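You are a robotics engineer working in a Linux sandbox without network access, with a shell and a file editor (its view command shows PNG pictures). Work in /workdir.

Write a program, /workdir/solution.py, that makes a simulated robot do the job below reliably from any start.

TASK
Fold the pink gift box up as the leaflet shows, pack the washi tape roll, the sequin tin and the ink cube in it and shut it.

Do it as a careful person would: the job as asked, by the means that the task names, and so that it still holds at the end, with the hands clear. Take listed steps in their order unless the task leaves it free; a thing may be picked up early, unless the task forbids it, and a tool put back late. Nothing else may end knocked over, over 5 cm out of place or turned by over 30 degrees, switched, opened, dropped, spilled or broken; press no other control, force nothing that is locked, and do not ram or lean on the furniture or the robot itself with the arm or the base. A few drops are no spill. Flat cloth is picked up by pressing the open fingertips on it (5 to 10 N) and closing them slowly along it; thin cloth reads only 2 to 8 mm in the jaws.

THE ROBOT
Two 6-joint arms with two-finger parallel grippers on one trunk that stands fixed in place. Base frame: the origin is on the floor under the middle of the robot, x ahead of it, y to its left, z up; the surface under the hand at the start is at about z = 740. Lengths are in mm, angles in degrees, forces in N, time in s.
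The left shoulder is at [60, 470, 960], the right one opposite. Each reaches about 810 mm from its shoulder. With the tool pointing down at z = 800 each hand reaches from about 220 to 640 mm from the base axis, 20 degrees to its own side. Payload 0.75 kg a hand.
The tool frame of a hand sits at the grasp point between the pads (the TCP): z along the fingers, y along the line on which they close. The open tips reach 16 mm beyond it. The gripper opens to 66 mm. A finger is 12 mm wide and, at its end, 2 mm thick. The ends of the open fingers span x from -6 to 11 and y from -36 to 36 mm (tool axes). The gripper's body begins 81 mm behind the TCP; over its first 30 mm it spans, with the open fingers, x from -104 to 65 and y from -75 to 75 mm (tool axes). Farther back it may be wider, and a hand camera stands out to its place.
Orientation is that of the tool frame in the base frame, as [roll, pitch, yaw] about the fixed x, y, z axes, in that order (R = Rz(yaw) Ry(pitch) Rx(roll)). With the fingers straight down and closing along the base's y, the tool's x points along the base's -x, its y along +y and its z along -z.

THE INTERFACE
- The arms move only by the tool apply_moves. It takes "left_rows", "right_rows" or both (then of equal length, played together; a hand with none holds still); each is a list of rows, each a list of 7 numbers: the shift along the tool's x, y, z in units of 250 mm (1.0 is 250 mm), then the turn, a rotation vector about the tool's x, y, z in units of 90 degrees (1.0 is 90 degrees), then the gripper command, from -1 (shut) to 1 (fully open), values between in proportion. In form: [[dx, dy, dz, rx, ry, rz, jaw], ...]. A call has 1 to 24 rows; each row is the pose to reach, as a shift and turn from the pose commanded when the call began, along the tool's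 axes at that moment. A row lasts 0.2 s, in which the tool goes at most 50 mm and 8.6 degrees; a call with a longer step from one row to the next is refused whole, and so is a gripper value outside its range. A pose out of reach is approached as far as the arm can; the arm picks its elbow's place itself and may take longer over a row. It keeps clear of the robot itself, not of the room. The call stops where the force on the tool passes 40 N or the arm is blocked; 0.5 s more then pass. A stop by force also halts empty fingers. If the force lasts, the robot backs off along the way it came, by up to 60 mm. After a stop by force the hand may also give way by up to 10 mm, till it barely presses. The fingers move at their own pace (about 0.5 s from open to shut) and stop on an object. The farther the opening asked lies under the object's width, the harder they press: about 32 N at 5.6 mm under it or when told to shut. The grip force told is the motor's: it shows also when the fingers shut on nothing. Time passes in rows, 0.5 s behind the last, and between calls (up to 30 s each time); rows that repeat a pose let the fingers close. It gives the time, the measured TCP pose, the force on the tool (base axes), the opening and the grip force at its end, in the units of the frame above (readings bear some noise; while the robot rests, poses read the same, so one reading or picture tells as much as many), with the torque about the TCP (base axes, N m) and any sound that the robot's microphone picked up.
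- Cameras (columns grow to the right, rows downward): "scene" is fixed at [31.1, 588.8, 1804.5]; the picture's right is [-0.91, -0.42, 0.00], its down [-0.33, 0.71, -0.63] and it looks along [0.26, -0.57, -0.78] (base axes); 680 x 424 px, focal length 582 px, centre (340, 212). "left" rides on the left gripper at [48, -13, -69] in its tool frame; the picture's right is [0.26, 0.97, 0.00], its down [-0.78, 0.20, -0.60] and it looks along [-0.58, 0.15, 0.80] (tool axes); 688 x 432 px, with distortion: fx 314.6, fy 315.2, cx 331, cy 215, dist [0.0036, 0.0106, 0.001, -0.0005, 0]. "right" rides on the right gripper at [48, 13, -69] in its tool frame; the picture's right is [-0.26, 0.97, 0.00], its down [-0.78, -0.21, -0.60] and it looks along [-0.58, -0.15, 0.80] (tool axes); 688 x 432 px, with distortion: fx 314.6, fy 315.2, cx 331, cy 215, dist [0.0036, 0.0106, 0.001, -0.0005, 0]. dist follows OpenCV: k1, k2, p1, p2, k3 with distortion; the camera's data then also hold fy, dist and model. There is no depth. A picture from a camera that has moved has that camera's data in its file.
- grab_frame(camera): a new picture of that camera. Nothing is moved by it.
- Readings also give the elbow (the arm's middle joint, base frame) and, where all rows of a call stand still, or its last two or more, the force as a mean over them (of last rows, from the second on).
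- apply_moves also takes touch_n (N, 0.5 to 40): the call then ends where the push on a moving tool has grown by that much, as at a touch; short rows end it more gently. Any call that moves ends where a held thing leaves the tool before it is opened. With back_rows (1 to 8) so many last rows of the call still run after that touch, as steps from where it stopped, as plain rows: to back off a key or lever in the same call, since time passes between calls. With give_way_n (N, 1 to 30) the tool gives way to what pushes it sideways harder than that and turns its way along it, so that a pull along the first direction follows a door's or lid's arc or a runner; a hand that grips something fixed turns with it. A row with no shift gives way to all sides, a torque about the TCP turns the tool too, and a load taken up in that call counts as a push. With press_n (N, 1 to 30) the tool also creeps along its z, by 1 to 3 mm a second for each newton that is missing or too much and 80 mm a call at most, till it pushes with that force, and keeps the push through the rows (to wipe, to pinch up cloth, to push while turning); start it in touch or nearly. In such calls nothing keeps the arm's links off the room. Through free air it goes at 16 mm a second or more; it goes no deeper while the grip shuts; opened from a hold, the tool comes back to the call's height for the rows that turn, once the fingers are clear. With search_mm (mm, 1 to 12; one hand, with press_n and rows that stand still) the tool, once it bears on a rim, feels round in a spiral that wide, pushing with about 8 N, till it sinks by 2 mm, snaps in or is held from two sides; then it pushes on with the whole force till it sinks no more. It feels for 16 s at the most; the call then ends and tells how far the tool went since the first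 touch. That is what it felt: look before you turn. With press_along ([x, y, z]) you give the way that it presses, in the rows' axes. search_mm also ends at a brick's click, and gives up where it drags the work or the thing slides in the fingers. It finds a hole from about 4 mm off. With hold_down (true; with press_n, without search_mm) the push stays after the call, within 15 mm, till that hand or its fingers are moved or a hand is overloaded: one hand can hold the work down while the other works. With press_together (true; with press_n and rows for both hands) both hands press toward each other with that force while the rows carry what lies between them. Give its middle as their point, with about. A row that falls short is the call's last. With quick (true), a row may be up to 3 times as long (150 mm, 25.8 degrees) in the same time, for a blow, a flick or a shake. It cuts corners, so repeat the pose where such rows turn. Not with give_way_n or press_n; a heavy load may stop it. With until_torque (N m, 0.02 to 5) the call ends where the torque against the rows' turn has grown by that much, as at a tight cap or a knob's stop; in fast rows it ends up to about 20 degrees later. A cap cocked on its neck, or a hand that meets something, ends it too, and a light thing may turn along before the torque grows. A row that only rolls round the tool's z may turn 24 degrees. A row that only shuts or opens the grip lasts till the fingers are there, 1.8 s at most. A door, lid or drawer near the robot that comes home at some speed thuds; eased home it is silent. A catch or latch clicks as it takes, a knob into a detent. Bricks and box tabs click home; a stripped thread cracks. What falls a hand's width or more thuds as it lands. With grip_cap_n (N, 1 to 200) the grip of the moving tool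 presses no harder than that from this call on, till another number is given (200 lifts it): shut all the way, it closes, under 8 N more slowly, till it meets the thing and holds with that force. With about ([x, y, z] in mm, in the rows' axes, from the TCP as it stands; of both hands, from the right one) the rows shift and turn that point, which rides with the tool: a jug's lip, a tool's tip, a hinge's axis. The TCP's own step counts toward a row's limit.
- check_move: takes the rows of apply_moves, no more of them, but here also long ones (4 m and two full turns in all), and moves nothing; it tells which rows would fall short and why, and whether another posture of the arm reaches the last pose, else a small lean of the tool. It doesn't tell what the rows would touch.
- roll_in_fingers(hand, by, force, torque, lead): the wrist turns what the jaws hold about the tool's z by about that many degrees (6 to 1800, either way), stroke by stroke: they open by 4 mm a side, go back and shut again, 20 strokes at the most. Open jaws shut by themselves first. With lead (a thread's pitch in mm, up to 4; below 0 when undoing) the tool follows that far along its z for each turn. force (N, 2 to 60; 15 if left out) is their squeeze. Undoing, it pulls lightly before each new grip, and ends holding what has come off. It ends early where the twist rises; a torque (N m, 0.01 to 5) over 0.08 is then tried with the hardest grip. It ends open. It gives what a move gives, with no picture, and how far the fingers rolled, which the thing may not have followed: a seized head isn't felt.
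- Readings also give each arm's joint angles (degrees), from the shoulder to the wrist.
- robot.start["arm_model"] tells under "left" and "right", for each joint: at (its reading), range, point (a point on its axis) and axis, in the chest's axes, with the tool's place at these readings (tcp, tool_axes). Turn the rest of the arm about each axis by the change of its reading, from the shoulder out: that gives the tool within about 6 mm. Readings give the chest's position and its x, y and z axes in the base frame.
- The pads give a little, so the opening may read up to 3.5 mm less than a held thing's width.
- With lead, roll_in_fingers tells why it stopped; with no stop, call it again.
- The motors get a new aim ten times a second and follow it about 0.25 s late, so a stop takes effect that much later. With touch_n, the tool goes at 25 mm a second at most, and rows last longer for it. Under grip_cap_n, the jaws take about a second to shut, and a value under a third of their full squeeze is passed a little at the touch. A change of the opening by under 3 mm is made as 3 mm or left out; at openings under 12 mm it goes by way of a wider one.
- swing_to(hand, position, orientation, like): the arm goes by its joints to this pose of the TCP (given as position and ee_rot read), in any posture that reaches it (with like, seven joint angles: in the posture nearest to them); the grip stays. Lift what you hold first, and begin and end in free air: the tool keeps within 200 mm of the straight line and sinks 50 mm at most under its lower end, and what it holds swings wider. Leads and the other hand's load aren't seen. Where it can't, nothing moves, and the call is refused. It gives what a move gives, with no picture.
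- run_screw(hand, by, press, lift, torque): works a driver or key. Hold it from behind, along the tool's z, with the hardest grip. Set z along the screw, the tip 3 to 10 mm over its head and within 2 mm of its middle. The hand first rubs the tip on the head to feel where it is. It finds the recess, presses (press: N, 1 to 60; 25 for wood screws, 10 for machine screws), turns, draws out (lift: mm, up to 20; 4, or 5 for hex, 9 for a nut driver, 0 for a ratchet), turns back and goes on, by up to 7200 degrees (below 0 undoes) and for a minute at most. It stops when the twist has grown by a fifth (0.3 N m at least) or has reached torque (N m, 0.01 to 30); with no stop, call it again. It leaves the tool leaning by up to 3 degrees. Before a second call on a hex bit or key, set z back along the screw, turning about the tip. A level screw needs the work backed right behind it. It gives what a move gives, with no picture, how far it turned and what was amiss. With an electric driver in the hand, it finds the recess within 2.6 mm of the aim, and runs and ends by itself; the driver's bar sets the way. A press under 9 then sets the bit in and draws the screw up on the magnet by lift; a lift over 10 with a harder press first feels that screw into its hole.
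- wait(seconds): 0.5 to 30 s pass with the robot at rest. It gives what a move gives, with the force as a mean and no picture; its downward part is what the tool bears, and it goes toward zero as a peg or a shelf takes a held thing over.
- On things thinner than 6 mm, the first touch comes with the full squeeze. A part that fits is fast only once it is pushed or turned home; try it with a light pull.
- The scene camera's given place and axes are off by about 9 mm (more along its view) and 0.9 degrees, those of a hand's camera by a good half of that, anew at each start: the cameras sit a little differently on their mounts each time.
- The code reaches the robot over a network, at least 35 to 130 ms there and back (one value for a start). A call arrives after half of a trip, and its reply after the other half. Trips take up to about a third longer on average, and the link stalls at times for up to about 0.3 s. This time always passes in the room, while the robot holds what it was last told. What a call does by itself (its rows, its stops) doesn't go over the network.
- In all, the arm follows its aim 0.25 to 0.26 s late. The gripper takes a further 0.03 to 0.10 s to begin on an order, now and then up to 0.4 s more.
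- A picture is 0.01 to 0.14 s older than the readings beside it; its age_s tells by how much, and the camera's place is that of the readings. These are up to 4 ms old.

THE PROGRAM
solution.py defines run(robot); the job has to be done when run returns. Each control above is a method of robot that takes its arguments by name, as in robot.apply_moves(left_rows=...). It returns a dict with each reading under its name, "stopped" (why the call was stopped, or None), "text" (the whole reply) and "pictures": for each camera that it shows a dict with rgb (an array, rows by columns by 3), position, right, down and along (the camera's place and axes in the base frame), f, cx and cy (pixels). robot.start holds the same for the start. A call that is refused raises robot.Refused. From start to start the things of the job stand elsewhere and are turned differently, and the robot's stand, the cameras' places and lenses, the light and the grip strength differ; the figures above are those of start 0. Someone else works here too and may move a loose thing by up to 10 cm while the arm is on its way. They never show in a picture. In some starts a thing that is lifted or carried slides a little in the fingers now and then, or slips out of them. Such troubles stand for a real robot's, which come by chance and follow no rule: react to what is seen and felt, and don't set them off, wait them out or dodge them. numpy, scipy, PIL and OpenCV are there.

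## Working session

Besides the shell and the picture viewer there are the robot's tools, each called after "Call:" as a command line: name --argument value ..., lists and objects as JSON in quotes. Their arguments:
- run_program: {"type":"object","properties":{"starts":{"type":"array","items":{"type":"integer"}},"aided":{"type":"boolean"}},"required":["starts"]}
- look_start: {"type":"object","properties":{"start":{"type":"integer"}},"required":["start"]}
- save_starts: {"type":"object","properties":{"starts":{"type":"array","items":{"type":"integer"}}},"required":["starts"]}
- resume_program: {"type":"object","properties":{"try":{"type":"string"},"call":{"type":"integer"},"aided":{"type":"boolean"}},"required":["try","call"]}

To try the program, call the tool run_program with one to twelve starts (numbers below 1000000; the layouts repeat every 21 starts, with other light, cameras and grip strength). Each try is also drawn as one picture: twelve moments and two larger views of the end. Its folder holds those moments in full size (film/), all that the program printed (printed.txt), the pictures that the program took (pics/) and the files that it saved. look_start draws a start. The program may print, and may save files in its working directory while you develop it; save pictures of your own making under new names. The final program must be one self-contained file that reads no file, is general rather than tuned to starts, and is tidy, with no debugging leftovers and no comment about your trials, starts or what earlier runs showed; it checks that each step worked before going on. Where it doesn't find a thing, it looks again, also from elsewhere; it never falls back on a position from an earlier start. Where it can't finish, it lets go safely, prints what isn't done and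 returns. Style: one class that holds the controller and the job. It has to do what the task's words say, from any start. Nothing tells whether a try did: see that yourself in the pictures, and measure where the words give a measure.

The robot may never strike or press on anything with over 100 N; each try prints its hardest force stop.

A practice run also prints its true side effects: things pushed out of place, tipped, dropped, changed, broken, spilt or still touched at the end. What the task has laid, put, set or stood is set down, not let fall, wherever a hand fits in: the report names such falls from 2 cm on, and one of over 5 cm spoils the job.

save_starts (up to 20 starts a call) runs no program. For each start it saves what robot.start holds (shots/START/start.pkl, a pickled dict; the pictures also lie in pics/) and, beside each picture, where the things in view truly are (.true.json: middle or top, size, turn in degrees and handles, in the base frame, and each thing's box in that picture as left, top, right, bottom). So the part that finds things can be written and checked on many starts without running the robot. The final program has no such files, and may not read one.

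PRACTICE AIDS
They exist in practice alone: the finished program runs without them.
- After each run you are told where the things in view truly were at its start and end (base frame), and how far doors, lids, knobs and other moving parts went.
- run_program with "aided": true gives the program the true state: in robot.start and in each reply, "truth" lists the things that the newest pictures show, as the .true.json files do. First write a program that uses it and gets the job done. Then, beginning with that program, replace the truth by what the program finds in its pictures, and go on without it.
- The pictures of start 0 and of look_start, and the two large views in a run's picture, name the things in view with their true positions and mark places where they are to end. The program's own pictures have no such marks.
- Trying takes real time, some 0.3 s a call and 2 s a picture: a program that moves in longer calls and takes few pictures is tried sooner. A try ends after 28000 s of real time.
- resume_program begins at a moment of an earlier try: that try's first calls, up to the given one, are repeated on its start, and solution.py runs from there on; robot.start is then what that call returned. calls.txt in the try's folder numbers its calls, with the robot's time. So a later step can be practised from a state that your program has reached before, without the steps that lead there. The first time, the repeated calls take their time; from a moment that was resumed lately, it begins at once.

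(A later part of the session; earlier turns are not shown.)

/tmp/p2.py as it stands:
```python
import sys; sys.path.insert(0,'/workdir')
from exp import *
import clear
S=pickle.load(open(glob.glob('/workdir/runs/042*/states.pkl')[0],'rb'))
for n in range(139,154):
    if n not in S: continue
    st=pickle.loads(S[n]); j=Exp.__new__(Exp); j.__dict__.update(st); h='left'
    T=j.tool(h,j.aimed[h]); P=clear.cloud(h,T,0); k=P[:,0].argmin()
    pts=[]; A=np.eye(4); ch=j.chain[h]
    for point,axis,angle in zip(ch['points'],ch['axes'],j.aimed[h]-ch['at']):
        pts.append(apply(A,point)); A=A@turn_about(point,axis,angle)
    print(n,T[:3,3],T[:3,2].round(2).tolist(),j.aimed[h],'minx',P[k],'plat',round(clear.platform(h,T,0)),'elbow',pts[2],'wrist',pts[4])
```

```bash
cd /workdir && sed -n 1,520p p2.py
```

```text
# ---------------------------------------------------------------- the job

# Where the box stands (x, y, yaw) while each part of it is worked on.
FOR_WALLS, FOR_WINGS, FOR_FLAP, FOR_PACKING = (413, 50, 2), (420, 30, -24), (410, 10, 0), (395, 25, -12)
RANGES = dict(side=(0, 110), ear=(-60, 120), front=(0, 100), rim=(0, 100), inner=(0, 100),
              back=(0, 95), lid=(-10, 100), wing=(-10, 120), flap=(-10, 120))
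SIDES, WINGS = ("near side", "far side"), ("near wing", "far wing")
EARS = ("near front ear", "far front ear", "near back ear", "far back ear")
FRONT, LID = ("front", "rim", "inner"), ("back", "lid")


class Failed(Exception):
    """A step of the job that could not be done."""


class GiftBoxJob:
    """Drives the two soft arms, keeps track of the box and does the job step by step."""

    def __init__(self, robot):
        self.robot = robot
        self.chain = {hand: arm_chain(robot.start, hand) for hand in HANDS}
        self.offset = {hand: np.zeros(6) for hand in HANDS}
        self.mount = dict(MOUNT)
        self.jaw = {hand: robot.start[hand + "_opening"] for hand in HANDS}
        self.stiction = {hand: STICTION.copy() for hand in HANDS}
        self.lead = {hand: np.zeros(6) for hand in HANDS}
        self.load = {hand: np.zeros(6) for hand in HANDS}
        self.q, self.aimed, self.order = {}, {}, {}
        self.box, self.angles = None, dict(FLAT)
        self.handle = None  # the left tool in the box frame, while it holds the front wall
        self.carrying = False
        self.eased = set()  # creases that have had their first bend
        self.packed = {}  # the things in the box, and where they stand in it
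        self.tries, self.clicks = Counter(), 0
        self.read(robot.start)
        for hand in HANDS:
            self.anchor(hand)

    # ------------------------------------------------------------ the arms

    def read(self, reply):
        self.reply = reply
        self.clicks += reply.get("text", "").count("click")
        for hand in HANDS:
            R = Rotation.from_euler("xyz", reply[hand + "_ee_rot"], degrees=True).as_matrix()
            told = np.array(reply[hand + "_joint angles"])[JOINTS]
            q, miss = inverse(self.chain[hand], pose(reply[hand + "_position"], R), told)
            self.q[hand] = q if miss < 1 and np.abs(q - told).max() < 1 else told

    def wait(self, seconds):
        self.read(self.robot.wait(seconds=seconds))

    def opening(self, hand):
        return self.reply[hand + "_opening"]

    def anchor(self, hand):
        """Take the arm to be resting, with the load that is planned for it, where it is read."""
        self.aimed[hand] = self.q[hand].copy()
        self.order[hand] = self.q[hand] + self.lead[hand] + self.strain(hand, self.q[hand], self.load[hand])

    def strain(self, hand, q, load):
        """How far the soft joints give under a force (N) and torque (N mm) at the tool."""
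        return np.degrees(load @ forward(self.chain[hand], q)[1] / 1000 / STIFFNESS)

    def exerted(self, hand, q, strain):
        """The force at the tool for which the motors work when the joints give so far."""
        J = forward(self.chain[hand], q)[1] * [[1], [1], [1], [100], [100], [100]]
        return np.linalg.solve(J @ J.T + 100 * np.eye(6), J @ (np.radians(strain) * STIFFNESS * 1000))[:3]

    def tool(self, hand, q=None):
        q = self.q[hand] if q is None else q
        return forward(self.chain[hand], q + self.offset[hand])[0]

    def joints_for(self, hand, goal, near=None):
        near = self.aimed[hand] if near is None else near
        q, miss = inverse(self.chain[hand], goal, near + self.offset[hand])
        return q - self.offset[hand], miss

    def effort(self, hand, path):
        """How hard a path is to follow from the best posture for its start, and that posture."""
        q, _ = self.joints_for(hand, path[0], np.array([55, 30, 70, 0, 40, 0.0]))
        poses = [blend(a, b, u) for a, b in zip(path, path[1:])
                 for u in np.linspace(0, 1, int(gap(a, b)[1] / 12) + 2)[1:]]
        body = hand_spheres(hand, 0)[12:]
        room = min((room_distance(apply(T, body[:, :3])) - body[:, 3]).min() for T in path)
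        best = (np.inf, None)
        for flip in (0, 180, -180):
            for turn in (0, 360, -360):
                start = q * [1, 1, 1, 1, -1 if flip else 1, 1] + [0, 0, 0, flip, 0, turn - flip]
                if np.abs(start).max() > 200 or start[4] < 0:
                    continue
                start, miss = self.joints_for(hand, path[0], start)
                cost, last = 0.3 * np.abs(start - self.aimed[hand]).sum() + abs(start[3]), start
                elbow, wrist = start[2], start[4]
                for goal in poses:
                    if miss > 3:
                        break
                    following, miss = self.joints_for(hand, goal, last)
                    cost, last = cost + np.abs(following - last).sum(), following
                    elbow, wrist = min(elbow, last[2]), min(wrist, last[4])
                cost += 8 * max(50 - elbow, 0) + 15 * max(15 - wrist, 0) + 60 * max(8 - room, 0)
                if miss <= 3 and cost < best[0]:
                    best = (cost, start)
        return best

    def choose(self, hand, choices, path_for, penalty=lambda choice: 0):
        """The choice whose path the arm follows most easily, and the posture to start in."""
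        rated = [self.effort(hand, path_for(choice)) for choice in choices]
        best = np.argmin([cost + penalty(choice) for (cost, _), choice in zip(rated, choices)])
        if rated[best][1] is None:
            raise Failed(f"the {hand} hand cannot reach {path_for(choices[0])[0][:3, 3].round()}")
        return choices[best], rated[best][1]

    def posture(self, hand, *path):
        return self.choose(hand, [path], list)[1]

    def plan(self, hand, path, speed):
        """Rows along a path: joint angles, the lead against friction, the load and the opening."""
        q, lead, load, jaw = self.aimed[hand], self.lead[hand], self.load[hand], self.jaw[hand]
        steps = []
        for goal, force, opening, firm in (p if isinstance(p, Stop) else Stop(p) for p in path):
            force, opening = np.r_[force, np.zeros(6)][:6], jaw if opening is None else opening
            first, here, u, stride = q, self.tool(hand, q), 0.0, 1.0
            while u < 1:
                v = min(1.0, u + stride)
                following, miss = ((first + (goal - first) * v, 0) if goal.ndim == 1 else
                                   self.joints_for(hand, blend(here, goal, v), q))
                distance, angle = gap(self.tool(hand, q), self.tool(hand, following))
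                excess = max(distance / (0.2 * speed), angle / min(6.0, 0.08 * speed),
                             np.abs(following - q).max() / 10, abs(opening - jaw) * (v - u) / 16,
                             np.linalg.norm((force - load)[:3]) * (v - u) / 4)
                if excess > 1 and v - u > 0.004:
                    stride = (v - u) / min(excess * 1.05, 4)
                    continue
                if miss > 8 or max(distance / 40, angle / 7.5) > 1:
                    raise Failed(f"the {hand} hand cannot reach {goal[:3, 3].round()}")
                lead = np.clip(lead + 12 * (following - q), -self.stiction[hand], self.stiction[hand])
                q, u, now = following, v, load + (force - load) * v
                if firm:
                    push = -self.exerted(hand, q, lead + self.strain(hand, q, now))[2]
                    now[2] += push - np.clip(push, *firm)
                last = steps[-1][2] if steps else self.load[hand]
                for share in np.linspace(0, 1, int(abs(now[2] - last[2]) / 6) + 2)[1:]:
                    steps.append((q, lead, last + (now - last) * share, jaw + (opening - jaw) * v))
                stride *= min(2, 0.95 / max(excess, 0.1))
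            load, jaw = force, opening
        for i in range(len(steps) - 2, -1, -1):  # the gripper leaves out changes under 3 mm
            if abs(steps[i][3] - steps[i + 1][3]) < 3.2:
                steps[i] = (*steps[i][:3], steps[i + 1][3])
        return steps

    def rows(self, hand, steps):
        """The rows of one call; the arm is then taken to aim at their end."""
        base, rows = inv(forward(self.chain[hand], self.order[hand])[0]), []
        for q, lead, load, jaw in steps:
            self.aimed[hand], self.lead[hand], self.load[hand], self.jaw[hand] = q, lead, load, jaw
            self.order[hand] = q + lead + self.strain(hand, q, load)
            step = base @ forward(self.chain[hand], self.order[hand])[0]
            rows.append([*step[:3, 3] / 250, *rotvec(step[:3, :3]) / 90,
                         min(jaw / 33 - 1, 1.0) if jaw >= 6 else -1.0])
        return rows

    def move(self, speed=140, jaw=None, free=True, rest=1, options=None, **paths):
        """Take one or both hands along their paths; fails where something stops them."""
        self.jaw.update(jaw or {})
        plans = {hand: self.plan(hand, path, speed) for hand, path in paths.items()}
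        count, first, slips, stopped = max(map(len, plans.values())) + rest, 0, 0, None
        while first < count and not stopped:
            rows = {hand + "_rows": self.rows(hand, (plan + plan[-1:] * count)[first:min(count, first + 24)])
                    for hand, plan in plans.items()}
            try:
                self.read(self.robot.apply_moves(**rows, **(options or {})))
                stopped = self.reply["stopped"] or ("out of reach" in self.reply["text"] and "out of reach")
            except self.robot.Refused as refusal:
                stopped = str(refusal)
            slipped = re.search(r"row (\d+).*left the tool", stopped or "")
            if slipped and not self.carrying and slips < 4:
                first, slips, stopped = first + max(int(slipped[1]) - 2, 0), slips + 1, None
                self.order.update({hand: self.q[hand].copy() for hand in plans})
            else:
                first += 24
        for hand in plans:
            if stopped:
                self.lead[hand], self.load[hand] = np.zeros(6), np.zeros(6)
            if stopped or (free and not self.load[hand].any()):
                self.anchor(hand)
        if stopped:
            raise Failed(stopped)

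    def settle(self, hand, goal, within):
        """Bring a hand accurately to a pose, aiming past it where the joints stick."""
        past, last = np.zeros(3), None
        for _ in range(5):
            distance, angle = gap(self.tool(hand), goal)
            if distance < within and angle < 1:
                break
            error = (goal - self.tool(hand))[:3, 3]
            if last is not None:
                stuck = (error * last > 0) & (np.abs(error) > 0.6 * np.abs(last))
                past = np.where(stuck, np.clip(past + error, -5, 5), 0)
            last, before = error, self.lead[hand]
            self.anchor(hand)
            self.move(speed=60, free=False, **{hand: [Stop(shifted(goal, past), self.load[hand])]})
            if not self.load[hand].any():
                turned = np.abs(self.lead[hand] - before) > 1.4 * self.stiction[hand]
                overshoot = (self.q[hand] - self.aimed[hand]) * np.sign(self.lead[hand]) * turned
                self.stiction[hand] = np.clip(self.stiction[hand] - 0.35 * overshoot, 0.3 * STICTION, 1.5 * STICTION)
                self.lead[hand] = np.clip(self.lead[hand], -self.stiction[hand], self.stiction[hand])
                self.anchor(hand)

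    def spheres(self, hand, q, opening):
        """Spheres that fill out a hand and its forearm, as their middles and radii."""
        model, T, chain = hand_spheres(hand, opening), self.tool(hand, q), self.chain[hand]
        elbow = chain["points"][2]
        for i in (1, 0):
            elbow = apply(turn_about(chain["points"][i], chain["axes"][i], q[i] - chain["at"][i]), elbow)
        if self.carrying and hand == "right":
            model = np.vstack([model, (3, 0, 12, 27)])
        forearm = np.linspace(apply(T, (0, 0, -200)), elbow, 6)[1:]
        return np.vstack([apply(T, model[:, :3]), forearm]), np.r_[model[:, 3], np.full(5, 38)]

    def clearances(self, hand, postures, opening):
        """A hand's least distances, in any of the postures, from the card, the room and the other hand."""
        other = OTHER[hand]
        theirs, sizes = self.spheres(other, self.aimed[other], self.jaw[other])
        points, radii = map(np.concatenate, zip(*(self.spheres(hand, q, opening) for q in postures)))
        card = card_distance(panel_poses(self.angles), apply(inv(self.box), points))
        room = np.minimum(room_distance(points), points[:, 2] - TABLE_Z)
        apart = (np.linalg.norm(points[:, None] - theirs, axis=2) - sizes).min(1)
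        return np.array([(distance - radii).min() for distance in (card, room, apart)])

    def route(self, hand, goal, opening):
        """Postures that lead to one, clear of everything: directly, or raised at either end."""
        def raised(q, lift):
            T = self.tool(hand, q)
            inward = unit((self.chain[hand]["points"][1] - T[:3, 3]) * (1, 1, 0))
            return self.joints_for(hand, shifted(T, lift * Z + inward * max(lift - 60, 0)), q)[0]

        start, best = self.aimed[hand], (-np.inf, None)
        needed = np.minimum(self.clearances(hand, [start, goal], opening) - 3, (22, 15, 25))
        for lifts in ((0, 0), (50, 0), (0, 50), (50, 50), (110, 50), (50, 110), (110, 110), (170, 110), (170, 170)):
            way = [start, raised(start, lifts[0]), raised(goal, lifts[1]), goal]
            postures = [q for a, b in zip(way, way[1:]) for q in np.linspace(a, b, int(np.abs(b - a).max() / 5) + 2)]
            spare = (self.clearances(hand, postures, opening) - needed).min()
            if spare > best[0]:
                best = (spare, [q for q, lift in zip(way[1:3], lifts) if lift] + [goal])
            if spare >= 0:
                break
        return best[1]

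    def swing(self, hand, posture, opening, *then):
        """Take a hand through free air to a posture, and on along a path."""
        way = self.route(hand, posture, max(opening, self.opening(hand)))
        self.move(speed=175, options=FULL_GRIP, **{hand: [Stop(q, jaw=opening) for q in way]})
        if then:
            self.move(**{hand: list(then)})

    def shut_on(self, hand, T, rest=4):
        self.move(rest=rest, options=FULL_GRIP, **{hand: [Stop(T, jaw=0)]})

    def withdraw(self, hand, distance=75):
        T = self.tool(hand)
        self.move(**{hand: [T, backed(T, distance)]})

    def park(self, hand):
        s = SIGN[hand]
        self.swing(hand, self.posture(hand, pose((330, s * 290, 980), aim(-s * 40, 15))), 66)

    def back_off(self):
        """After a mishap: ease off, loosen the fingers and draw the hands away from the work."""
        self.handle, self.carrying = None, False
        for hand in reversed(HANDS):
            T, opening = self.tool(hand), min(self.opening(hand) + 14, 66)
            if self.box is None or T[2, 3] > TABLE_Z + 200:
                continue
            for way in ([backed(T, 60), shifted(backed(T, 60), 30 * Z)], [shifted(T, 60 * Z)]):
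                try:
                    self.move(speed=80, options=FULL_GRIP, **{hand: [T, Stop(T, jaw=opening)] + way})
                    break
                except Failed:
                    T = self.tool(hand)

    # ------------------------------------------------------------ seeing

    def look(self, hand):
        view = analyse(self.robot.grab_frame(camera=hand)["pictures"][hand])
        return dict(view, hand=hand, q=self.q[hand], opening=self.opening(hand))

    def camera(self, view):
        if "hand" in view:
            return self.tool(view["hand"], view["q"]) @ self.mount[view["hand"]]
        return pose(view["position"], np.transpose([view["right"], view["down"], view["along"]]))

    def look_at(self, hand, target, heading, lean, distance, roll=0.0):
        """Take a picture of a point, from as near to the wanted place as the arm gets."""
        goal = viewpoint(hand, target, aim(heading, lean, roll), distance)
        shoulder = self.chain[hand]["points"][1]
        for _ in range(20):
            wrist = apply(goal, (0, 0, -200)) - shoulder
            if 300 < np.linalg.norm(wrist) < 570:
                break
            goal = shifted(goal, 10 * unit(wrist * (1, 1, 0)) * np.sign(400 - np.linalg.norm(wrist)))
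        self.swing(hand, self.posture(hand, goal), 66)
        return self.look(hand)

    def survey(self):
        """Find the flat blank and calibrate both arms on pictures of it."""
        views = [analyse(picture) for picture in self.robot.start["pictures"].values()]
        for _ in range(4):
            place, match = find_blank(views, [self.camera(view) for view in views])
            self.box, views = on_table(*place) if match > 0.2 else on_table(*FOR_WALLS), []
            for hand in HANDS:
                s = SIGN[hand]
                self.park(OTHER[hand])
                for heading, lean, distance, roll, y in ((50, 12, 290, 0, -30), (55, 25, 270, 70, -20),
                                                         (55, 25, 270, -70, -20), (80, 35, 220, 0, -20),
                                                         (25, 20, 200, 20, 0)):
                    target = apply(self.box, (0, y - 45 * (s < 0), 0))
                    views.append(self.look_at(hand, target, -s * heading, lean, distance, s * roll))
            if self.calibrate(views):
                return
        raise Failed("the flat box was not found")

    def calibrate(self, views):
        """Fit joint offsets, camera mounts and the blank's place to pictures; true if they all agree."""
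        def adopt(x):
            for hand, part in zip(HANDS, x[:24].reshape(2, 12)):
                self.offset[hand], self.mount[hand] = part[:6], nudged(MOUNT[hand], part[6:])
            self.box = on_table(*x[24:])

        def poses(view):
            return inv(self.camera(view)) @ self.box @ flat

        def errors(x):
            adopt(x)
            return np.concatenate(
                [softened(misses(view, poses(view), f), scale) / 2 for view, f in zip(views, found)]
                + [softened(fingers[hand](self.mount[hand]), 0.5) for hand in HANDS] + [x[:24] / spread])

        flat, fingers, x = stacked(FLAT), {}, np.zeros(27)
        spread = np.tile([0.7, 0.7, 0.7, 2.5, 2.5, 2.5, 5, 5, 5, 0.5, 0.5, 0.5], 2)
        for k, hand in enumerate(HANDS):
            x[12 * k + 6:12 * k + 9], fingers[hand] = fit_mount(hand, [v for v in views if v["hand"] == hand])
        adopt(x)
        x[24:] = find_blank(views, [self.camera(view) for view in views])[0]
        found = [lock_on(view, self.camera(view)) for view in views]
        for scale in (8, 2, 0.7, 0.7):
            x = least_squares(errors, x, max_nfev=8).x
            adopt(x)
            if scale < 1:
                found = [match_edges(view, poses(view), 4) for view in views]
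        return all(np.sum(np.abs(misses(view, poses(view), f)) < 2) > 0.5 * f.sought + 10
                   for view, f in zip(views, found))

    def box_view(self, hand, heading, distance=290):
        """A picture of the box from the hand's own side."""
        s, raised = SIGN[hand], self.angles["back"] + self.angles["lid"]
        if raised < 15:
            target = (0, 25 * s, 10)
        else:
            target = (0, -100, 30) if raised < 60 and hand == "right" else (0, 0, 30)
        if raised >= 60:
            heading, distance = heading + 10, distance + 50
        return self.look_at(hand, apply(self.box, target), place_of(self.box)[2] - s * heading, 18, distance)

    def fit(self, views, creases=()):
        """Fit the box to pictures; true if it matches them, and only then is the fit kept."""
        free = {name: RANGES[name.split()[-1]] for name in creases}
        place, angles, share = fit_box(views, [self.camera(v) for v in views], place_of(self.box), self.angles, free)
        if share > 0.6:
            self.box = on_table(*place)
            self.angles = {name: float(np.clip(angles[name], *RANGES[name.split()[-1]])) for name in CREASES}
            if self.handle is not None:
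                self.handle = inv(self.box) @ self.tool("left")
        return share > 0.6

    def observe(self, creases=()):
        """Find the box's place and its creases anew; the named ones may have gone anywhere."""
        hands = ("right", "right") if self.handle is not None else ("left", "right")
        hands = sorted(hands, key=lambda hand: self.tool(hand)[2, 3])
        for headings, distance in (((65, 100), 290), ((95, 60), 350), ((50, 110), 320)):
            views = [self.box_view(hand, heading, distance) for hand, heading in zip(hands, headings)]
            if self.fit(views, creases):
                return
            creases = CREASES
        raise Failed("the box was not found again")

    def glance(self, hand):
        """Check the box's place with a hand that is still looking at it; fails if the box was moved."""
        before = self.box
        if not self.fit([self.look(hand)]) or gap(before, self.box)[0] > 12:
            raise Failed("the box has moved")

    # ------------------------------------------------------------ places on the card

    def panel(self, name, angles=None):
        return self.box @ panel_poses({**self.angles, **(angles or {})})[name]

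    def crease(self, name, along, angles=None):
        """A frame on a crease: x along it, y to the panel as it lay flat, z the way it folds."""
        parent, point, axis, _ = PANELS[name]
        return self.panel(parent, angles) @ pose(
            np.r_[point, CARD / 2] + along * np.abs(axis), np.transpose([axis, np.cross(Z, axis), Z]))

    def holding(self, C, angle, reach, slant, back, off=0.0):
        """The tool pose that holds a panel from its edge, the tips so far from the crease."""
        along = np.sign(C[:3, 0] @ back) * X
        R = tool_axes(-Y * cos(slant) - along * sin(slant), Z, along)
        return C @ pose(R=rot(X, angle)) @ finger_at(R, (0, reach + 5 * abs(sin(slant)), off))

    def touching(self, name, angles, R, spot, clear=0.0, sides=(-1, 1)):
        """The tool pose at which the shut fingers, their tips over a spot of a panel, touch its outside."""
        P = self.panel(name, angles)
        finger = finger_points(sides) @ (P[:3, :3].T @ R).T
        finger += np.r_[spot, 0] - finger[0]
        depth = finger[beyond(name, finger) <= 0, 2].max()
        return finger_at(R, apply(P, np.r_[spot, -depth - clear]))

    def on_floor(self, hand, y, lean):
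        """The tool, in the box frame, with its shut fingers on the floor or the flat lid."""
        return finger_at(aim(-SIGN[hand] * 82, lean, SIGN[hand] * 90), (0, y, 3.5))

    def pin(self, hand, y, push=20):
        """Pin the floor to the table, and let the other hand check that the box is still in place."""
        T = self.box @ self.on_floor(hand, y, 30)
        self.swing(hand, self.posture(hand, backed(T, 75), T), 0, backed(T, 8))
        self.settle(hand, backed(T, 8), 2)
        self.move(speed=50, **{hand: [T, Stop(T, -push * Z)]})
        self.glance(OTHER[hand])

    def bring(self):
        """Drag the box to where its walls are folded, with one hand on its floor and one on its lid."""
        start, goal = self.box, on_table(*FOR_WALLS)
        holds = {"left": self.on_floor("left", 0, 20), "right": self.on_floor("right", -190, 20)}
        for hand, T in holds.items():
            self.swing(hand, self.posture(hand, backed(start @ T, 80), start @ T, goal @ T), 0)
        self.move(**{hand: [backed(start @ T, 8)] for hand, T in holds.items()})
        self.move(speed=40, rest=2, **{hand: [Stop(start @ T, -9 * Z)] for hand, T in holds.items()})
        holds = {hand: pose(apply(inv(start), self.tool(hand)[:3, 3]), T[:3, :3]) for hand, T in holds.items()}
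        for _ in range(4):
            ways = {hand: (goal @ T - self.tool(hand))[:3, 3] * (1, 1, 0) for hand, T in holds.items()}
            if max(map(np.linalg.norm, ways.values())) < 2.5:
                break
            self.move(speed=40, rest=2, **{hand: [Stop(blend(start, goal, u) @ T, 5 * unit(ways[hand]) - 9 * Z)
                                                  for u in np.linspace(0, 1, 5)] for hand, T in holds.items()})
            self.box = start = goal
        ends = {hand: self.tool(hand) for hand in HANDS}
        self.move(speed=80, **{hand: [Stop(T, -9 * Z), T, backed(T, 80)] for hand, T in ends.items()})

    # ------------------------------------------------------------ sides, ears and front wall

    def pinch_up(self, name):
        """Raise a side or the inner wall off the table between a fingertip behind its crease and one on its edge.

        The first pinch only eases the crease, so that the next one takes the edge higher up the finger.
        """
        if name == "rim":
            along, width, behind, lean, back, first = 0, 49.5, 5, 0, X, 36
        else:
            along, width, behind, lean, back, first = 35, 45, 7, 20, Y, 20
        start = min(self.angles[name] + (self.angles["inner"] if name == "rim" else 0), 15)
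        tilt, squeeze = (58 - start, 12) if name in self.eased else (first, 8)
        C = self.crease(name, along)
        back, heel, wide = C[:3, :3].T @ self.box[:3, :3] @ back, np.array([0, -behind, CARD / 2]), width + behind

        def at(angle, out=0.0, height=0.0):
            span = rot(X, angle) @ (0, width, -CARD / 2) - heel
            slant = np.interp(angle, (30, 56), (lean, min(lean, 6)))
            R = tool_axes(np.cross(unit(span), X) * cos(slant) - np.sign(back[0]) * X * sin(slant), span, back)
            finger = (8 if lean else 3, -np.sign(R[:, 1] @ span) * np.linalg.norm(span) / 2, TIP)
            return C @ placed(R, finger, heel + (0, out, height + width * max(-sin(angle), 0)))

        def pressed(angle, push, out=0.0):
            T, force = at(angle, out), -push * C[:3, 2]
            bearing = heel + np.interp(angle, (-3, 0, 3), (wide, 0.35 * wide, 0)) * Y
            twist = np.cross(apply(C, bearing) - T[:3, 3], force) + np.clip(angle, 0, 20) * 6 * C[:3, 0]
            return Stop(T, np.r_[force, twist], firm=(push + 6, push + 12) if push > 10 else None)

        self.swing("left", self.posture("left", at(-1, 2, 60), at(0), at(tilt)), wide + 4, at(-1, 2, 7))
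        self.settle("left", at(-1, 2, 4), 0.8)
        self.glance("right")
        self.move(speed=25, left=[pressed(-1, 3, 2), pressed(0, 15, 2)])
        self.move(jaw={"left": 0}, rest=2, options={"grip_cap_n": squeeze}, left=[pressed(0, 15, 0.5)])
        C = shifted(C, (self.tool("left") - at(0))[:3, 3] * (1, 1, 0))
        for angles in np.array_split(np.linspace(1.5, tilt, int(tilt / 1.8)), int(tilt / 16)):
            self.move(speed=80, left=[pressed(a, 15, np.interp(a, (0, 30, 55), (0, 1, -2))) for a in angles])
            if self.opening("left") < width - 10:
                raise Failed("the edge slipped from the fingers")
        self.wait(4)
        self.eased.add(name)
        rest = max(0.62 * (start + tilt - 11) - start, 0)
        self.angles[name] += rest
        self.move(speed=90, left=[pressed(a, 10) for a in np.linspace(tilt, rest + 4, 4)])
        self.move(speed=90, left=[Stop(at(rest, 0, 2), jaw=wide + 12), at(max(rest - 8, 0), 0, 65)])

    def stand_side(self, name, width=45, top=120):
        """Take a half-raised side between the fingers and turn it past upright."""
        C, start = self.crease(name, 42), self.angles[name]
        steep = np.clip(start + 25, 68, 90)
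        depth = min((width * sin(start) - 3) / sin(steep), width - 21)
        wide = min(depth * np.tan(np.radians(steep - start)) + 22, 60)

        def around(slant, angle, opening, out=0.0, clear=0.0):
            turn = steep - angle
            return Stop(self.holding(C, steep, width * cos(turn) - depth + out, slant, Y,
                                     opening / 2 - width * sin(turn) - CARD / 2 - clear), jaw=opening)

        def held(slant, angle, out=0.0):
            return self.holding(C, angle, width - depth + out, slant, Y)

        slant, posture = self.choose(
            "left", range(-16, 41, 8), penalty=lambda slant: 3 * abs(slant - 8),
            path_for=lambda s: [around(s, start, wide, depth + 12, 9).pose, held(s, steep), held(s, top)])
        self.swing("left", posture, wide, around(slant, start, wide, 0, 9))
        way = [around(slant, a, depth * np.tan(np.radians(steep - a)) + CARD) for a in np.linspace(start, steep, 4)]
        self.move(speed=50, rest=3, left=way[:-1] + [way[-1]._replace(jaw=0)])
        self.move(speed=110, rest=8, left=[Stop(held(slant, a), -2 * Z) for a in np.linspace(steep, top, 6)])
        self.angles[name] = 0.6 * (top - 11)
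```

```bash
cd /workdir && sed -n 521,1030p p2.py
```

```text
        self.move(speed=110, left=[held(slant, a) for a in np.linspace(top, 76, 5)]
                  + [Stop(held(slant, 76), jaw=30), held(slant, 76, depth + 30)])

    def press_side(self, name, top):
        """Push a standing side nearly down to the floor, from where it springs back upright."""
        self.pin("right", -30)
        start, R = self.angles[name], self.box[:3, :3] @ aim(-82, 30, 90)
        spot = (118 * np.sign(PANELS[name][1][0]), 35)

        def at(angle, clear=0.0):
            push = 7 * np.clip((angle - start) / (top - start), 0, 1) * self.panel(name, {name: angle})[:3, 2]
            return Stop(self.touching(name, {name: angle}, R, spot, clear), push)

        first = at(start, 9).pose
        self.swing("left", self.posture("left", shifted(first, 45 * Z), first, at(top).pose), 0, first)
        self.settle("left", first, 2)
        for part in np.array_split(np.linspace(start, top, 12), 3):
            self.move(speed=60, left=[at(a) for a in part])
        self.settle("left", at(top).pose, 1)
        self.wait(6)
        rest = sprung_back(top) - 5
        self.angles.update({name: rest, **{ear: -36 for ear in EARS if PANELS[ear][0] == name}})
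        self.move(speed=80, left=[at(a) for a in np.linspace(top, rest + 5, 6)]
                  + [at(rest + 5, 10).pose, shifted(at(rest + 5, 10).pose, 45 * Z)])
        self.withdraw("right")

    def fold_ear(self, name, top):
        """Sweep an ear in with one finger and squeeze it towards its wall with the other."""
        sx, sy = np.sign(PANELS[name][3][0])
        hand = "left" if sy > 0 else "right"
        self.pin(OTHER[hand], 15 * sy)
        spot, start, wall = (sx * 92, sy * 107), self.angles[name], PANELS[name][0]

        def at(bearing, angle, force=0.0, clear=0.0):
            R = self.box[:3, :3] @ aim(np.degrees(np.arctan2(-sy * sin(bearing), -sx * cos(bearing))), 52)
            side = np.sign(R[:, 1] @ self.box[:3, 0]) * sx
            outward, opening = side * R[:, 1], np.interp(angle, (0, 50), (14, 48))
            if angle > 100:
                finger = apply(self.touching(name, {name: angle}, R, spot, 0, [-side]), finger_points([0]))
                for opening in np.arange(12, 60, 0.25):
                    other = apply(inv(self.panel(wall)), finger + opening * outward)
                    if not ((beyond(wall, other) <= 1.5) & (other[:, 2] > 0)).any():
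                        break
                opening += np.interp(angle, (90, 115, 157), (5, 1, -1.5))
            push = force * self.panel(name, {name: angle})[:3, 2]
            push -= np.interp(angle, (105, 125), (0, 1)) * (push @ outward) * outward
            T = self.touching(name, {name: angle}, R, spot, clear, [-side])
            return Stop(shifted(T, outward * opening / 2), push, opening)

        def path_for(bearing):
            first = at(bearing, start, 0, 8).pose
            return [shifted(first, 65 * Z), first] + [at(bearing, a).pose for a in (20, 65, top) if a > start]

        bearing, posture = self.choose(hand, (90, 80, 100, 110), path_for, lambda bearing: 4 * abs(bearing - 90))
        first = at(bearing, start, 0, 8)
        self.swing(hand, posture, first.jaw, first)
        self.settle(hand, first.pose, 2)
        for part in (np.linspace(start, 50, 8), np.linspace(60, 110, 6), np.linspace(118, top, 5)):
            if part[-1] > start:
                self.move(speed=60, **{hand: [at(bearing, a, 1 + a / 50) for a in part if a >= start]})
        self.settle(hand, at(bearing, top).pose, 1.5)
        self.wait(5)
        self.angles[name] = sprung_back(top)
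        way = [at(bearing, a, f) for a, f in zip(np.linspace(top, 75, 6), np.linspace(3.5, 0, 6))]
        self.move(speed=80, **{hand: way + [shifted(way[-1].pose, 60 * Z)]})
        self.withdraw(OTHER[hand])

    def across_front(self, lean):
        return self.box[:3, :3] @ tool_axes(-Z * cos(lean) - Y * sin(lean), Y * cos(lean) - Z * sin(lean), -X)

    def roll_front(self):
        """Raise the front wall and roll the inner wall down over the ears."""
        self.pin("right", -40, 18)
        front, start, B = self.angles["front"], self.angles["rim"] + self.angles["inner"], self.box[:3, :3]

        def shape(front, roll):
            rim = min(roll - min(10, roll - start), 90)
            return {"front": front, "rim": rim, "inner": roll - rim}

        def pushing(front, roll, reach, lean, opening, force, clear=0.0):
            angles, R = shape(front, max(roll, start)), self.across_front(lean)
            T = self.touching("inner", angles, R, (0, 123.3 + reach), clear)
            T = shifted(T, Z * max(0, TABLE_Z + 2 - apply(T, finger_points())[:, 2].min()))
            outward = R[:, 1] * np.sign(R[:, 1] @ B[:, 1])
            return Stop(shifted(T, outward * opening / 2), force * self.panel("inner", angles)[:3, 2], opening)

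        def astride(roll, reach, force, spare):
            R = self.across_front(0)
            tip = apply(self.panel("inner", shape(90, roll)), (0, 123.3 + reach, 0))
            opening = 73 + spare - apply(inv(self.box), tip)[1]
            return Stop(finger_at(R, tip, -np.sign(R[:, 1] @ B[:, 1]) * opening / 2),
                        B @ (0, spare / 3, -force), opening)

        if front < 10:
            first = pushing(0, start, 30, 52, 0, 0, 3).pose
            outside, front = shifted(first, B @ (0, 25, 4)), 0
        else:
            outside = first = pushing(front, start, 28, np.interp(front, (30, 60, 90), (52, 42, 18)), 0, 0, 10).pose
        rising = [pushing(*p) for p in (
            (0, start, 28, 52, 0, 0.5), (15, start + 12, 26, 52, 0, 1), (30, start + 18, 26, 52, 0, 1.2),
            (45, start + 22, 27, 48, 14, 1.5), (60, min(start, 30) + 28, 28, 42, 36, 2), (78, 62, 30, 30, 52, 2.5),
            (90, 80, 30, 18, 56, 3), (90, 105, 30, 6, 54, 4)) if p[0] >= min(front, 90)]
        down = [astride(*p) for p in ((122, 30, 4, 6), (138, 29, 4, 2), (152, 28, 3, 0))]
        self.swing("left", self.posture("left", shifted(outside, 50 * Z), first, rising[-1].pose, down[-1].pose),
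                   0, outside)
        self.settle("left", outside, 1.5)
        self.move(speed=70, left=rising + down)
        self.load["left"], self.clicks = np.zeros(6), 0
        self.anchor("left")
        self.seat_tabs()

    def on_front(self, y, z):
        return finger_at(self.across_front(0), apply(self.box, (0, y, z)))

    def press_front_home(self):
        """Go astride the standing front wall once more and seat its tabs."""
        self.pin("right", -40, 18)
        self.swing("left", self.posture("left", self.on_front(60, 90), self.on_front(60, 14)), 40,
                   self.on_front(60, 58))
        self.settle("left", self.on_front(60, 58), 1.5)
        self.seat_tabs()

    def seat_tabs(self):
        """Squeeze the inner wall against the front wall and push its tabs down into their slots."""
        at, B, pin = self.on_front, self.box[:3, :3], self.tool("right")
        self.move(speed=50, left=[Stop(at(60, 20), jaw=31), at(60, 14)])
        self.settle("left", at(60, 12), 1.5)
        self.move(speed=50, rest=6, options={"grip_cap_n": 25}, left=[Stop(at(62, 12), jaw=26), Stop(at(66, 12), jaw=0)])
        for push in (6, 12, 18):
            if self.opening("left") < 10.5:
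                break
            self.move(speed=50, rest=3, left=[Stop(at(67, 12), B @ (0, push, 0))],
                      right=[Stop(pin, B @ (0, -0.7 * push, -22))])
        self.angles.update(front=90, rim=92, inner=87)
        self.move(speed=50, rest=6, options={"grip_cap_n": 10}, left=[Stop(at(68, 11), B @ (0, 4, -22))])
        self.move(speed=50, left=[at(68, 8)], right=[Stop(pin, -18 * Z)])
        self.move(speed=80, options=FULL_GRIP, left=[Stop(at(66, 12), jaw=24), at(66, 58)])
        self.move(speed=80, left=[Stop(at(66, 56), jaw=0)])
        self.settle("left", at(66, 54), 1.5)
        self.move(speed=50, rest=3, left=[at(66, 50), Stop(at(66, 49), -10 * Z)])
        self.move(left=[at(66, 50), at(66, 90)])
        self.withdraw("right")

    # ------------------------------------------------------------ back wall, wings and flap

    def take_front(self):
        """Take the box by its double front wall with the left hand."""
        T = self.box @ finger_at(tool_axes(X * sin(38) - Z * cos(38), Y, -X), (0, 68, 20))
        above = shifted(T, 34 * Z)
        self.swing("left", self.posture("left", shifted(T, 80 * Z), T), 32, above)
        self.settle("left", above, 1.5)
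        self.move(speed=70, left=[T])
        self.settle("left", T, 1.5)
        self.shut_on("left", T)
        if not 4 < self.opening("left") < 14:
            raise Failed("the front wall was missed")
        self.handle = inv(self.box) @ self.tool("left")

    def let_go_of_front(self):
        T = self.box @ self.handle
        self.handle = None
        self.move(speed=90, left=[T, Stop(T, jaw=26), shifted(T, 70 * Z)])

    def slide_to(self, place):
        """Slide the box by its front wall to a place and hold it down there."""
        if self.handle is None:
            self.take_front()
        goal = on_table(*place)
        self.move(speed=60, left=[blend(self.box, goal, u) @ self.handle for u in np.linspace(0, 1, 5)])
        self.box = goal
        self.settle("left", goal @ self.handle, 1.5)
        self.move(left=[Stop(goal @ self.handle, -12 * Z)])
        if self.opening("left") < 4:
            raise Failed("the front wall slipped from the fingers")

    def raise_back(self):
        """Tip the box till its lid can be taken, set it down again and lift the back wall upright."""
        goal, shares = on_table(410, 0, 0), np.linspace(0, 1, 16)

        def tipped(angle):
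            return self.box @ turn_about(np.array([0, 73, 0.0]), X, -angle)

        def held(slant, box, back, lid, flap, out=0.0):
            C = self.crease("flap", -10, {"back": back, "lid": lid})
            return backed(box @ inv(self.box) @ self.holding(C, flap, 13, slant, -X), out)

        slant, posture = self.choose("right", range(0, 41, 10), lambda s: [
            held(s, tipped(15), -3, 0, 17, 60), held(s, tipped(15), -3, 0, 17), held(s, goal, 91, 22, -13)])
        first = held(slant, tipped(15), -3, 0, 17)
        self.move(speed=60, left=[tipped(15 * u) @ self.handle for u in shares[::5]])
        self.swing("right", posture, 50, first)
        self.settle("right", first, 2)
        self.shut_on("right", first, 3)
        self.move(left=[tipped(15 - 15 * u) @ self.handle for u in shares],
                  right=[held(slant, tipped(15 - 15 * u), 28 * u - 3, 10 * u, 17 - 14 * u) for u in shares])
        places = [blend(self.box, goal, u) for u in shares]
        self.move(left=[Stop(box @ self.handle, -4 * Z) for box in places],
                  right=[held(slant, box, 25 + 45 * u, 10 + 4 * u, 3 - 8 * u) for box, u in zip(places, shares)])
        self.box = goal
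        self.angles.update(back=44, lid=8)
        self.slide_to(place_of(goal))
        self.move(speed=110, right=[held(slant, goal, 70 + 21 * u, 14 + 8 * u, -5 - 8 * u) for u in shares[::5]])
        self.wait(5)
        self.move(speed=110, right=[held(slant, goal, 91 - 43 * u, 22 - 16 * u, 13 * u - 13) for u in shares[::3]]
                  + [Stop(held(slant, goal, 48, 6, 0), jaw=40), held(slant, goal, 48, 6, 0, 55)])

    def turn_leaf(self, name, along, reach, back, slants, top, give=0):
        """Take a wing or the flap of the raised lid and turn it in, while the lid's creases give way so far."""
        start, rest = self.angles[name], sprung_back(top)

        def held(slant, angle, out=0.0):
            share = np.clip((angle - rest) / (top - rest), 0, 1)
            C = self.crease(name, along, {crease: self.angles[crease] - give * share for crease in LID})
            return backed(self.holding(C, angle, reach, slant, back), out)

        slant, posture = self.choose("right", slants, lambda s: [held(s, start, 55)] + [
            held(s, a) for a in np.linspace(start, top, 6)])
        self.swing("right", posture, 30, held(slant, start))
        self.settle("right", held(slant, start), 1.5)
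        self.shut_on("right", held(slant, start), 3)
        for part in np.array_split(np.linspace(start, top, 16), 2):
            self.move(speed=110, right=[held(slant, a) for a in part])
        self.wait(5)
        self.angles[name] = rest
        self.move(speed=110, right=[held(slant, a) for a in np.linspace(top, rest, 6)]
                  + [Stop(held(slant, rest), jaw=22), held(slant, rest, 60)])

    def overbend_wing(self, name, top, width=37):
        """Hold a standing wing between its edge and its crease and turn it so far that it springs back upright."""
        C, start, rest = self.crease(name, -205), self.angles[name], sprung_back(top)

        def held(angle, out=0.0):
            return backed(self.holding(C, angle - 95, -11, 68, -Y, width / 2 - 1), out)

        self.swing("right", self.posture("right", held(start, 55), held(start), held(top)), width + 22, held(start))
        self.settle("right", held(start), 1.5)
        self.move(rest=5, options={"grip_cap_n": 14}, right=[Stop(held(start), jaw=0)])
        for part in np.array_split(np.linspace(start, top, 12), 3):
            if self.opening("right") < width - 12:
                raise Failed("the wing slipped from the fingers")
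            self.move(speed=90, right=[held(a) for a in part])
        self.wait(5)
        self.angles[name] = rest
        self.move(speed=90, right=[held(a) for a in np.linspace(top, rest, 5)])
        self.move(right=[Stop(held(rest), jaw=width + 22), held(rest, 55)], jaw={"right": width})

    # ------------------------------------------------------------ packing

    def spot_thing(self, view, name):
        """Where a picture shows a thing standing: its place, and whether that is in the box."""
        for level in (CARD, 0.0):
            place = find_thing(view, self.camera(view), THINGS[name], level)
            if place is not None:
                x, y, _ = apply(inv(self.box), np.r_[place[:2], TABLE_Z])
                if (abs(x) < 78 and abs(y) < 68) == (level > 0):
                    return place, level > 0
        return None, False

    def search(self, name):
        """Look over the table, and then into the box, for a thing; gives its place and the picture."""
        for x, y, distance in ((430, -320, 330), (570, -310, 280), (320, -310, 280), (330, -170, 300),
                               (520, -170, 300), (400, -430, 300), (*self.box[:2, 3], 260), (540, 0, 300)):
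            target = np.array([x, y, TABLE_Z + 10])
            view = self.look_at("right", target, np.degrees(np.arctan2(y + 470, x - 60)) + 10, 12, distance)
            place, _ = self.spot_thing(view, name)
            if place is not None:
                return place, view
        raise Failed(f"the {name} was not found")

    def crowding(self, view, place, heading):
        """The share of the open fingers' landing places that a picture shows to be taken."""
        spots = [(x, side * y, 10) for x in (-8, 0, 8) for y in (30, 37, 44) for side in (-1, 1)]
        pixels = project(view, apply(inv(self.camera(view)) @ on_table(*place[:2], heading), spots))
        return np.mean((sample(np.ptp(view["colour"], axis=2), pixels) > 0.25) * (sample(view["shown"], pixels) > 0.5))

    def free_spot(self, name):
        """The thing's own spot on the floor, or the nearest one that leaves room for it and the fingers."""
        thing = THINGS[name]
        spots = np.array([thing.spot] + [(x, y) for x in range(-34, 35, 4) for y in range(-24, 33, 4)], float)
        room = np.full(len(spots), 4.0)
        for other, there in self.packed.items():
            for x, radius in ((0, thing.width / 2), (thing.width / 2 + 8, 8), (-thing.width / 2 - 8, 8)):
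                apart = np.linalg.norm(spots + (x, 0) - there, axis=1) - radius - THINGS[other].width / 2
                room = np.minimum(room, apart)
        return spots[np.argmax(room - 0.01 * np.linalg.norm(spots - thing.spot, axis=1))]

    def pack(self, name):
        """Take a thing from the table and set it down on the box's floor."""
        thing, spot = THINGS[name], self.free_spot(name)
        place, view = self.search(name)

        def grasp(heading, lean):
            return finger_at(aim(heading, lean), apply(on_table(*place[:2], heading), (2, 0, 6)))

        def laid(lean):
            return self.box @ finger_at(aim(90, lean), np.r_[spot, CARD + 6] + 2 * Y)

        def path_for(way):
            T, L = grasp(*way), laid(way[1])
            return [backed(T, 55), T, shifted(T, 150 * Z), shifted(L, 120 * Z), L]

        natural = np.degrees(np.arctan2(place[1] + 470, place[0] - 60)) + 15
        turns = (place[2] - natural) % 90 - np.array([0, 90]) if thing.square else np.arange(-40, 61, 20)
        (heading, lean), posture = self.choose(
            "right", [(natural + turn, lean) for turn in turns for lean in (12, 20, 28, 36)], path_for,
            lambda way: 12 * way[1] + 2 * abs(way[0] - natural) + 1500 * self.crowding(view, place, way[0]))
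        self.swing("right", posture, 66)
        near, inside = self.spot_thing(self.look("right"), name)
        if near is None or np.linalg.norm((near - place)[:2]) > 20:
            raise Failed(f"the {name} has moved")
        heading += (near[2] - place[2] + 45) % 90 - 45 if thing.square else 0
        place = near
        T, L = shifted(grasp(heading, lean), CARD * inside * Z), laid(lean)
        self.move(right=[shifted(T, 26 * Z)])
        self.settle("right", shifted(T, 26 * Z), 1.5)
        self.move(speed=60, right=[T])
        self.settle("right", T, 1.5)
        self.shut_on("right", T)
        if abs(self.opening("right") + 2 - thing.width) > 7:
            raise Failed(f"the {name} was missed")
        self.carrying = True
        self.move(right=[shifted(T, 45 * Z)])
        self.swing("right", self.posture("right", shifted(L, 60 * Z), L), 0)
        self.settle("right", shifted(L, 55 * Z), 1.5)
        if self.opening("right") < thing.width - 12:
            raise Failed(f"the {name} slipped from the fingers")
        self.move(speed=50, right=[shifted(L, 4 * Z), Stop(shifted(L, -Z), -3 * Z)])
        self.carrying, wide = False, self.opening("right") + 11
        self.move(speed=70, right=[Stop(L, jaw=wide - 8), Stop(L, jaw=wide), L, shifted(L, 70 * Z)])

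    def take_stock(self):
        """Look into the box for the things that stand in it."""
        views = [self.look_at("right", apply(self.box, (0, 0, 10)), place_of(self.box)[2] + heading, 0, 250)
                 for heading in (70,)]
        for name in THINGS:
            place, inside = self.spot_thing(views[0], name)
            if inside:
                self.packed[name] = apply(inv(self.box), np.r_[place[:2], TABLE_Z])[:2]

    # ------------------------------------------------------------ shutting

    def at_rim(self, y, z):
        return self.box @ finger_at(aim(-90, 45), (0, y, z))

    def pushing_lid(self, back, lid, clear=0.0):
        """The tool pose at which the shut fingers touch the lid's outside."""
        lean = np.interp(back + lid, (60, 120, 180), (55, 48, 40))
        reach = np.interp(back + lid, (60, 120, 150), (115, 95, 78))
        return self.touching("lid", {"back": back, "lid": lid}, self.box[:3, :3] @ aim(85, lean, 90),
                             (0, -116.6 - reach), clear)

    def astride_lid(self, lid, flap):
        """The tool pose with one finger on the lid and one on the outside of its flap."""
        angles = {"back": 90, "lid": lid, "flap": flap}
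        P = self.panel("lid", angles)
        lower = apply(inv(P) @ self.panel("flap", angles), (0, -275.8, 0))
        span = np.array([0, np.sqrt(42 ** 2 - lower[2] ** 2), -lower[2]])
        return P @ finger_at(tool_axes(np.cross(X, span), span, -X), lower + span / 2)

    def pressing_lid(self, lid):
        R = self.box[:3, :3] @ aim(-90, 8, -90)
        return finger_at(R, apply(self.panel("lid", {"back": 90, "lid": lid}), (0, -214, 0)),
                         -30 * np.sign(R[:, 1] @ self.box[:3, 1]))

    def behind_back(self, clear):
        return self.box @ finger_at(aim(90, 45), (0, -77 - clear, 33))

    def shut_lid(self):
        """Swing the lid over, bend its flap in above the rim and press the lid home."""
        back, lid, flap, inward = self.angles["back"], self.angles["lid"], self.angles["flap"], -self.box[:3, 1]
        rim, astride, behind = self.at_rim, self.astride_lid, self.behind_back
        self.swing("left", self.posture("left", rim(65, 110), rim(61, 52)), 0, rim(65, 58))
        self.settle("left", rim(65, 58), 1)
        self.move(speed=40, left=[rim(65, 52), Stop(rim(65, 52), -12 * Z)])
        way = [self.pushing_lid(b, a) for b, a in ((back, lid), (60, 12), (78, 17), (90, 36), (90, 48), (90, 58))
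               if b + a >= back + lid]
        first = self.pushing_lid(back, lid, 22)
        self.swing("right", self.posture("right", shifted(first, 30 * inward + 80 * Z), first, *way), 0,
                   shifted(first, 30 * inward), first)
        for T in way:
            self.move(speed=60, right=[T])
        self.angles.update(back=90, lid=58)
        self.move(speed=60, left=[rim(65, 52), rim(70, 60), rim(110, 90)])
        self.swing("left", self.posture("left", backed(astride(58, flap), 40), astride(78, 105)), 42,
                   backed(astride(58, flap), 10))
        self.settle("left", backed(astride(58, flap), 10), 1.5)
        self.move(speed=50, left=[astride(58, flap), Stop(astride(66, flap), -Z)])
        self.angles.update(lid=66)
        self.move(right=[self.pushing_lid(90, 58, 20)])
        self.swing("right", self.posture("right", shifted(behind(25), 30 * Z), behind(0)), 60, behind(10))
        self.settle("right", behind(10), 1.5)
        self.move(speed=40, right=[behind(0)])
        self.settle("right", behind(0), 1.5)
        self.move(speed=30, rest=2, left=[astride(68, 85), Stop(astride(70, 105), 2 * inward)])
        self.settle("left", astride(70, 105), 1.5)
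        self.move(speed=30, rest=2, left=[Stop(astride(78, 102), 2 * inward - 2 * Z)])
        self.move(speed=50, left=[Stop(self.pressing_lid(78), -2 * Z, 60)])
        self.move(speed=40, rest=3, left=[Stop(self.pressing_lid(90), -5 * Z)], right=[behind(0), behind(4)])
        self.wait(5)
        self.move(speed=60, left=[self.pressing_lid(90), shifted(self.pressing_lid(90), 90 * Z)], right=[behind(50)])
        self.angles.update(back=88, lid=92, flap=86)

    # ------------------------------------------------------------ the order of the work

    def is_at(self, place, distance, turn):
        off = gap(self.box, on_table(*place))
        return off[0] < distance and off[1] < turn

    def wall_steps(self):
        """The unfinished steps up to the locked front wall, as (title, creases it may move, action)."""
        a = self.angles
        if not self.is_at(FOR_WALLS, 16, 6):
            yield "move the blank into reach", (), self.bring
        if not any(a[ear] > 45 for ear in EARS):
            for side in SIDES:
                if a[side] < 19:
                    yield f"lift the {side}", [side], lambda: self.pinch_up(side)
            for side in reversed(SIDES):
                if a[side] < 50:
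                    yield f"stand the {side} up", [side], lambda: self.stand_side(side)
            for side in reversed(SIDES):
                title = f"square the {side}"
                if a[side] < 87 - self.tries[title]:
                    yield (title, [side] + [ear for ear in EARS if PANELS[ear][0] == side],
                           lambda: self.press_side(side, min(160 + 3 * self.tries[title], 166)))
        for ear in EARS:
            title = f"fold the {ear} in"
            if a[ear] < 86 - 2 * self.tries[title] and a["front"] < 10:
                yield title, [ear], lambda: self.fold_ear(ear, min(157 + 3 * self.tries[title], 163))
        if a["front"] < 10 and a["rim"] + a["inner"] < 17:
            yield "lift the inner wall", ["rim"], lambda: self.pinch_up("rim")
        if a["front"] < 80 or a["rim"] + a["inner"] < 150:
            yield "roll the front wall over", FRONT, self.roll_front
        yield "seat the tabs", FRONT, self.press_front_home

    def lid_steps(self):
        """The unfinished steps from the back wall to the shut lid."""
        def at(place, *step):
            if self.handle is None or not self.is_at(place, 10, 4):
                return f"slide the box to {step[0]}", LID, lambda: self.slide_to(place)
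            return step

        a = self.angles
        if a["back"] + a["lid"] < 20:
            yield at((415, 60, 0), "raise the back wall", LID, self.raise_back)
        if a["back"] + a["lid"] < 70:
            for wing in WINGS:
                if a[wing] < 55:
                    yield at(FOR_WINGS, f"fold the {wing} in", [wing],
                             lambda: self.turn_leaf(wing, -205, 15, -Y, (55,), 122))
            for wing in WINGS:
                title = f"square the {wing}"
                if a[wing] < 86 - 2 * self.tries[title]:
                    yield at(FOR_WINGS, title, [wing],
                             lambda: self.overbend_wing(wing, min(158 + 3 * self.tries[title], 164)))
            if a["flap"] < 45:
                yield at(FOR_FLAP, "fold the flap in", [*LID, "flap"],
                         lambda: self.turn_leaf("flap", -10, 14, -X, range(20, 51, 10), 112, 12))
        if a["back"] + a["lid"] < 172:
            if not self.is_at(FOR_PACKING, 18, 7):
                yield "slide the box to pack it", LID, lambda: self.slide_to(FOR_PACKING)
            if self.handle is not None:
                yield "let go of the box", LID, self.let_go_of_front
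            for name in THINGS:
                if name not in self.packed:
                    yield f"pack the {name}", (), lambda: self.pack(name)
            yield "shut the lid", [*LID, "flap"], self.shut_lid

    def next_step(self):
        a = self.angles
        standing = a["front"] > 80 and a["rim"] + a["inner"] > 150
        locked = standing and (self.clicks >= 2 or self.tries["seat the tabs"] >= 2)
        return next(self.lid_steps() if locked else self.wall_steps(), None)

    def take(self, title, creases, action):
        """Do one step, then look at what came of it."""
        try:
            action()
        except Failed as failure:
            print(f"Trying to {title}: {failure}.")
            self.back_off()
        self.tries[title] += 1
        if title.startswith("pack"):
            self.take_stock()
        self.observe(creases)

    def work(self):
        title = "find the box"
        try:
            if self.box is None:
                self.survey()
                self.observe()
            while step := self.next_step():
                title = step[0]
                if self.tries[title] >= 7:
                    raise Failed("it did not work in seven tries")
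                self.take(*step)
            print("The box is folded, packed and shut.")
        except Failed as failure:
            print(f"Not done: {title}, and the steps after it ({failure}).")
            self.back_off()
        for hand in HANDS:
            try:
                self.park(hand)
            except Failed as failure:
                print(f"The {hand} hand could not be parked ({failure}).")


def run(robot):
    GiftBoxJob(robot).work()
```

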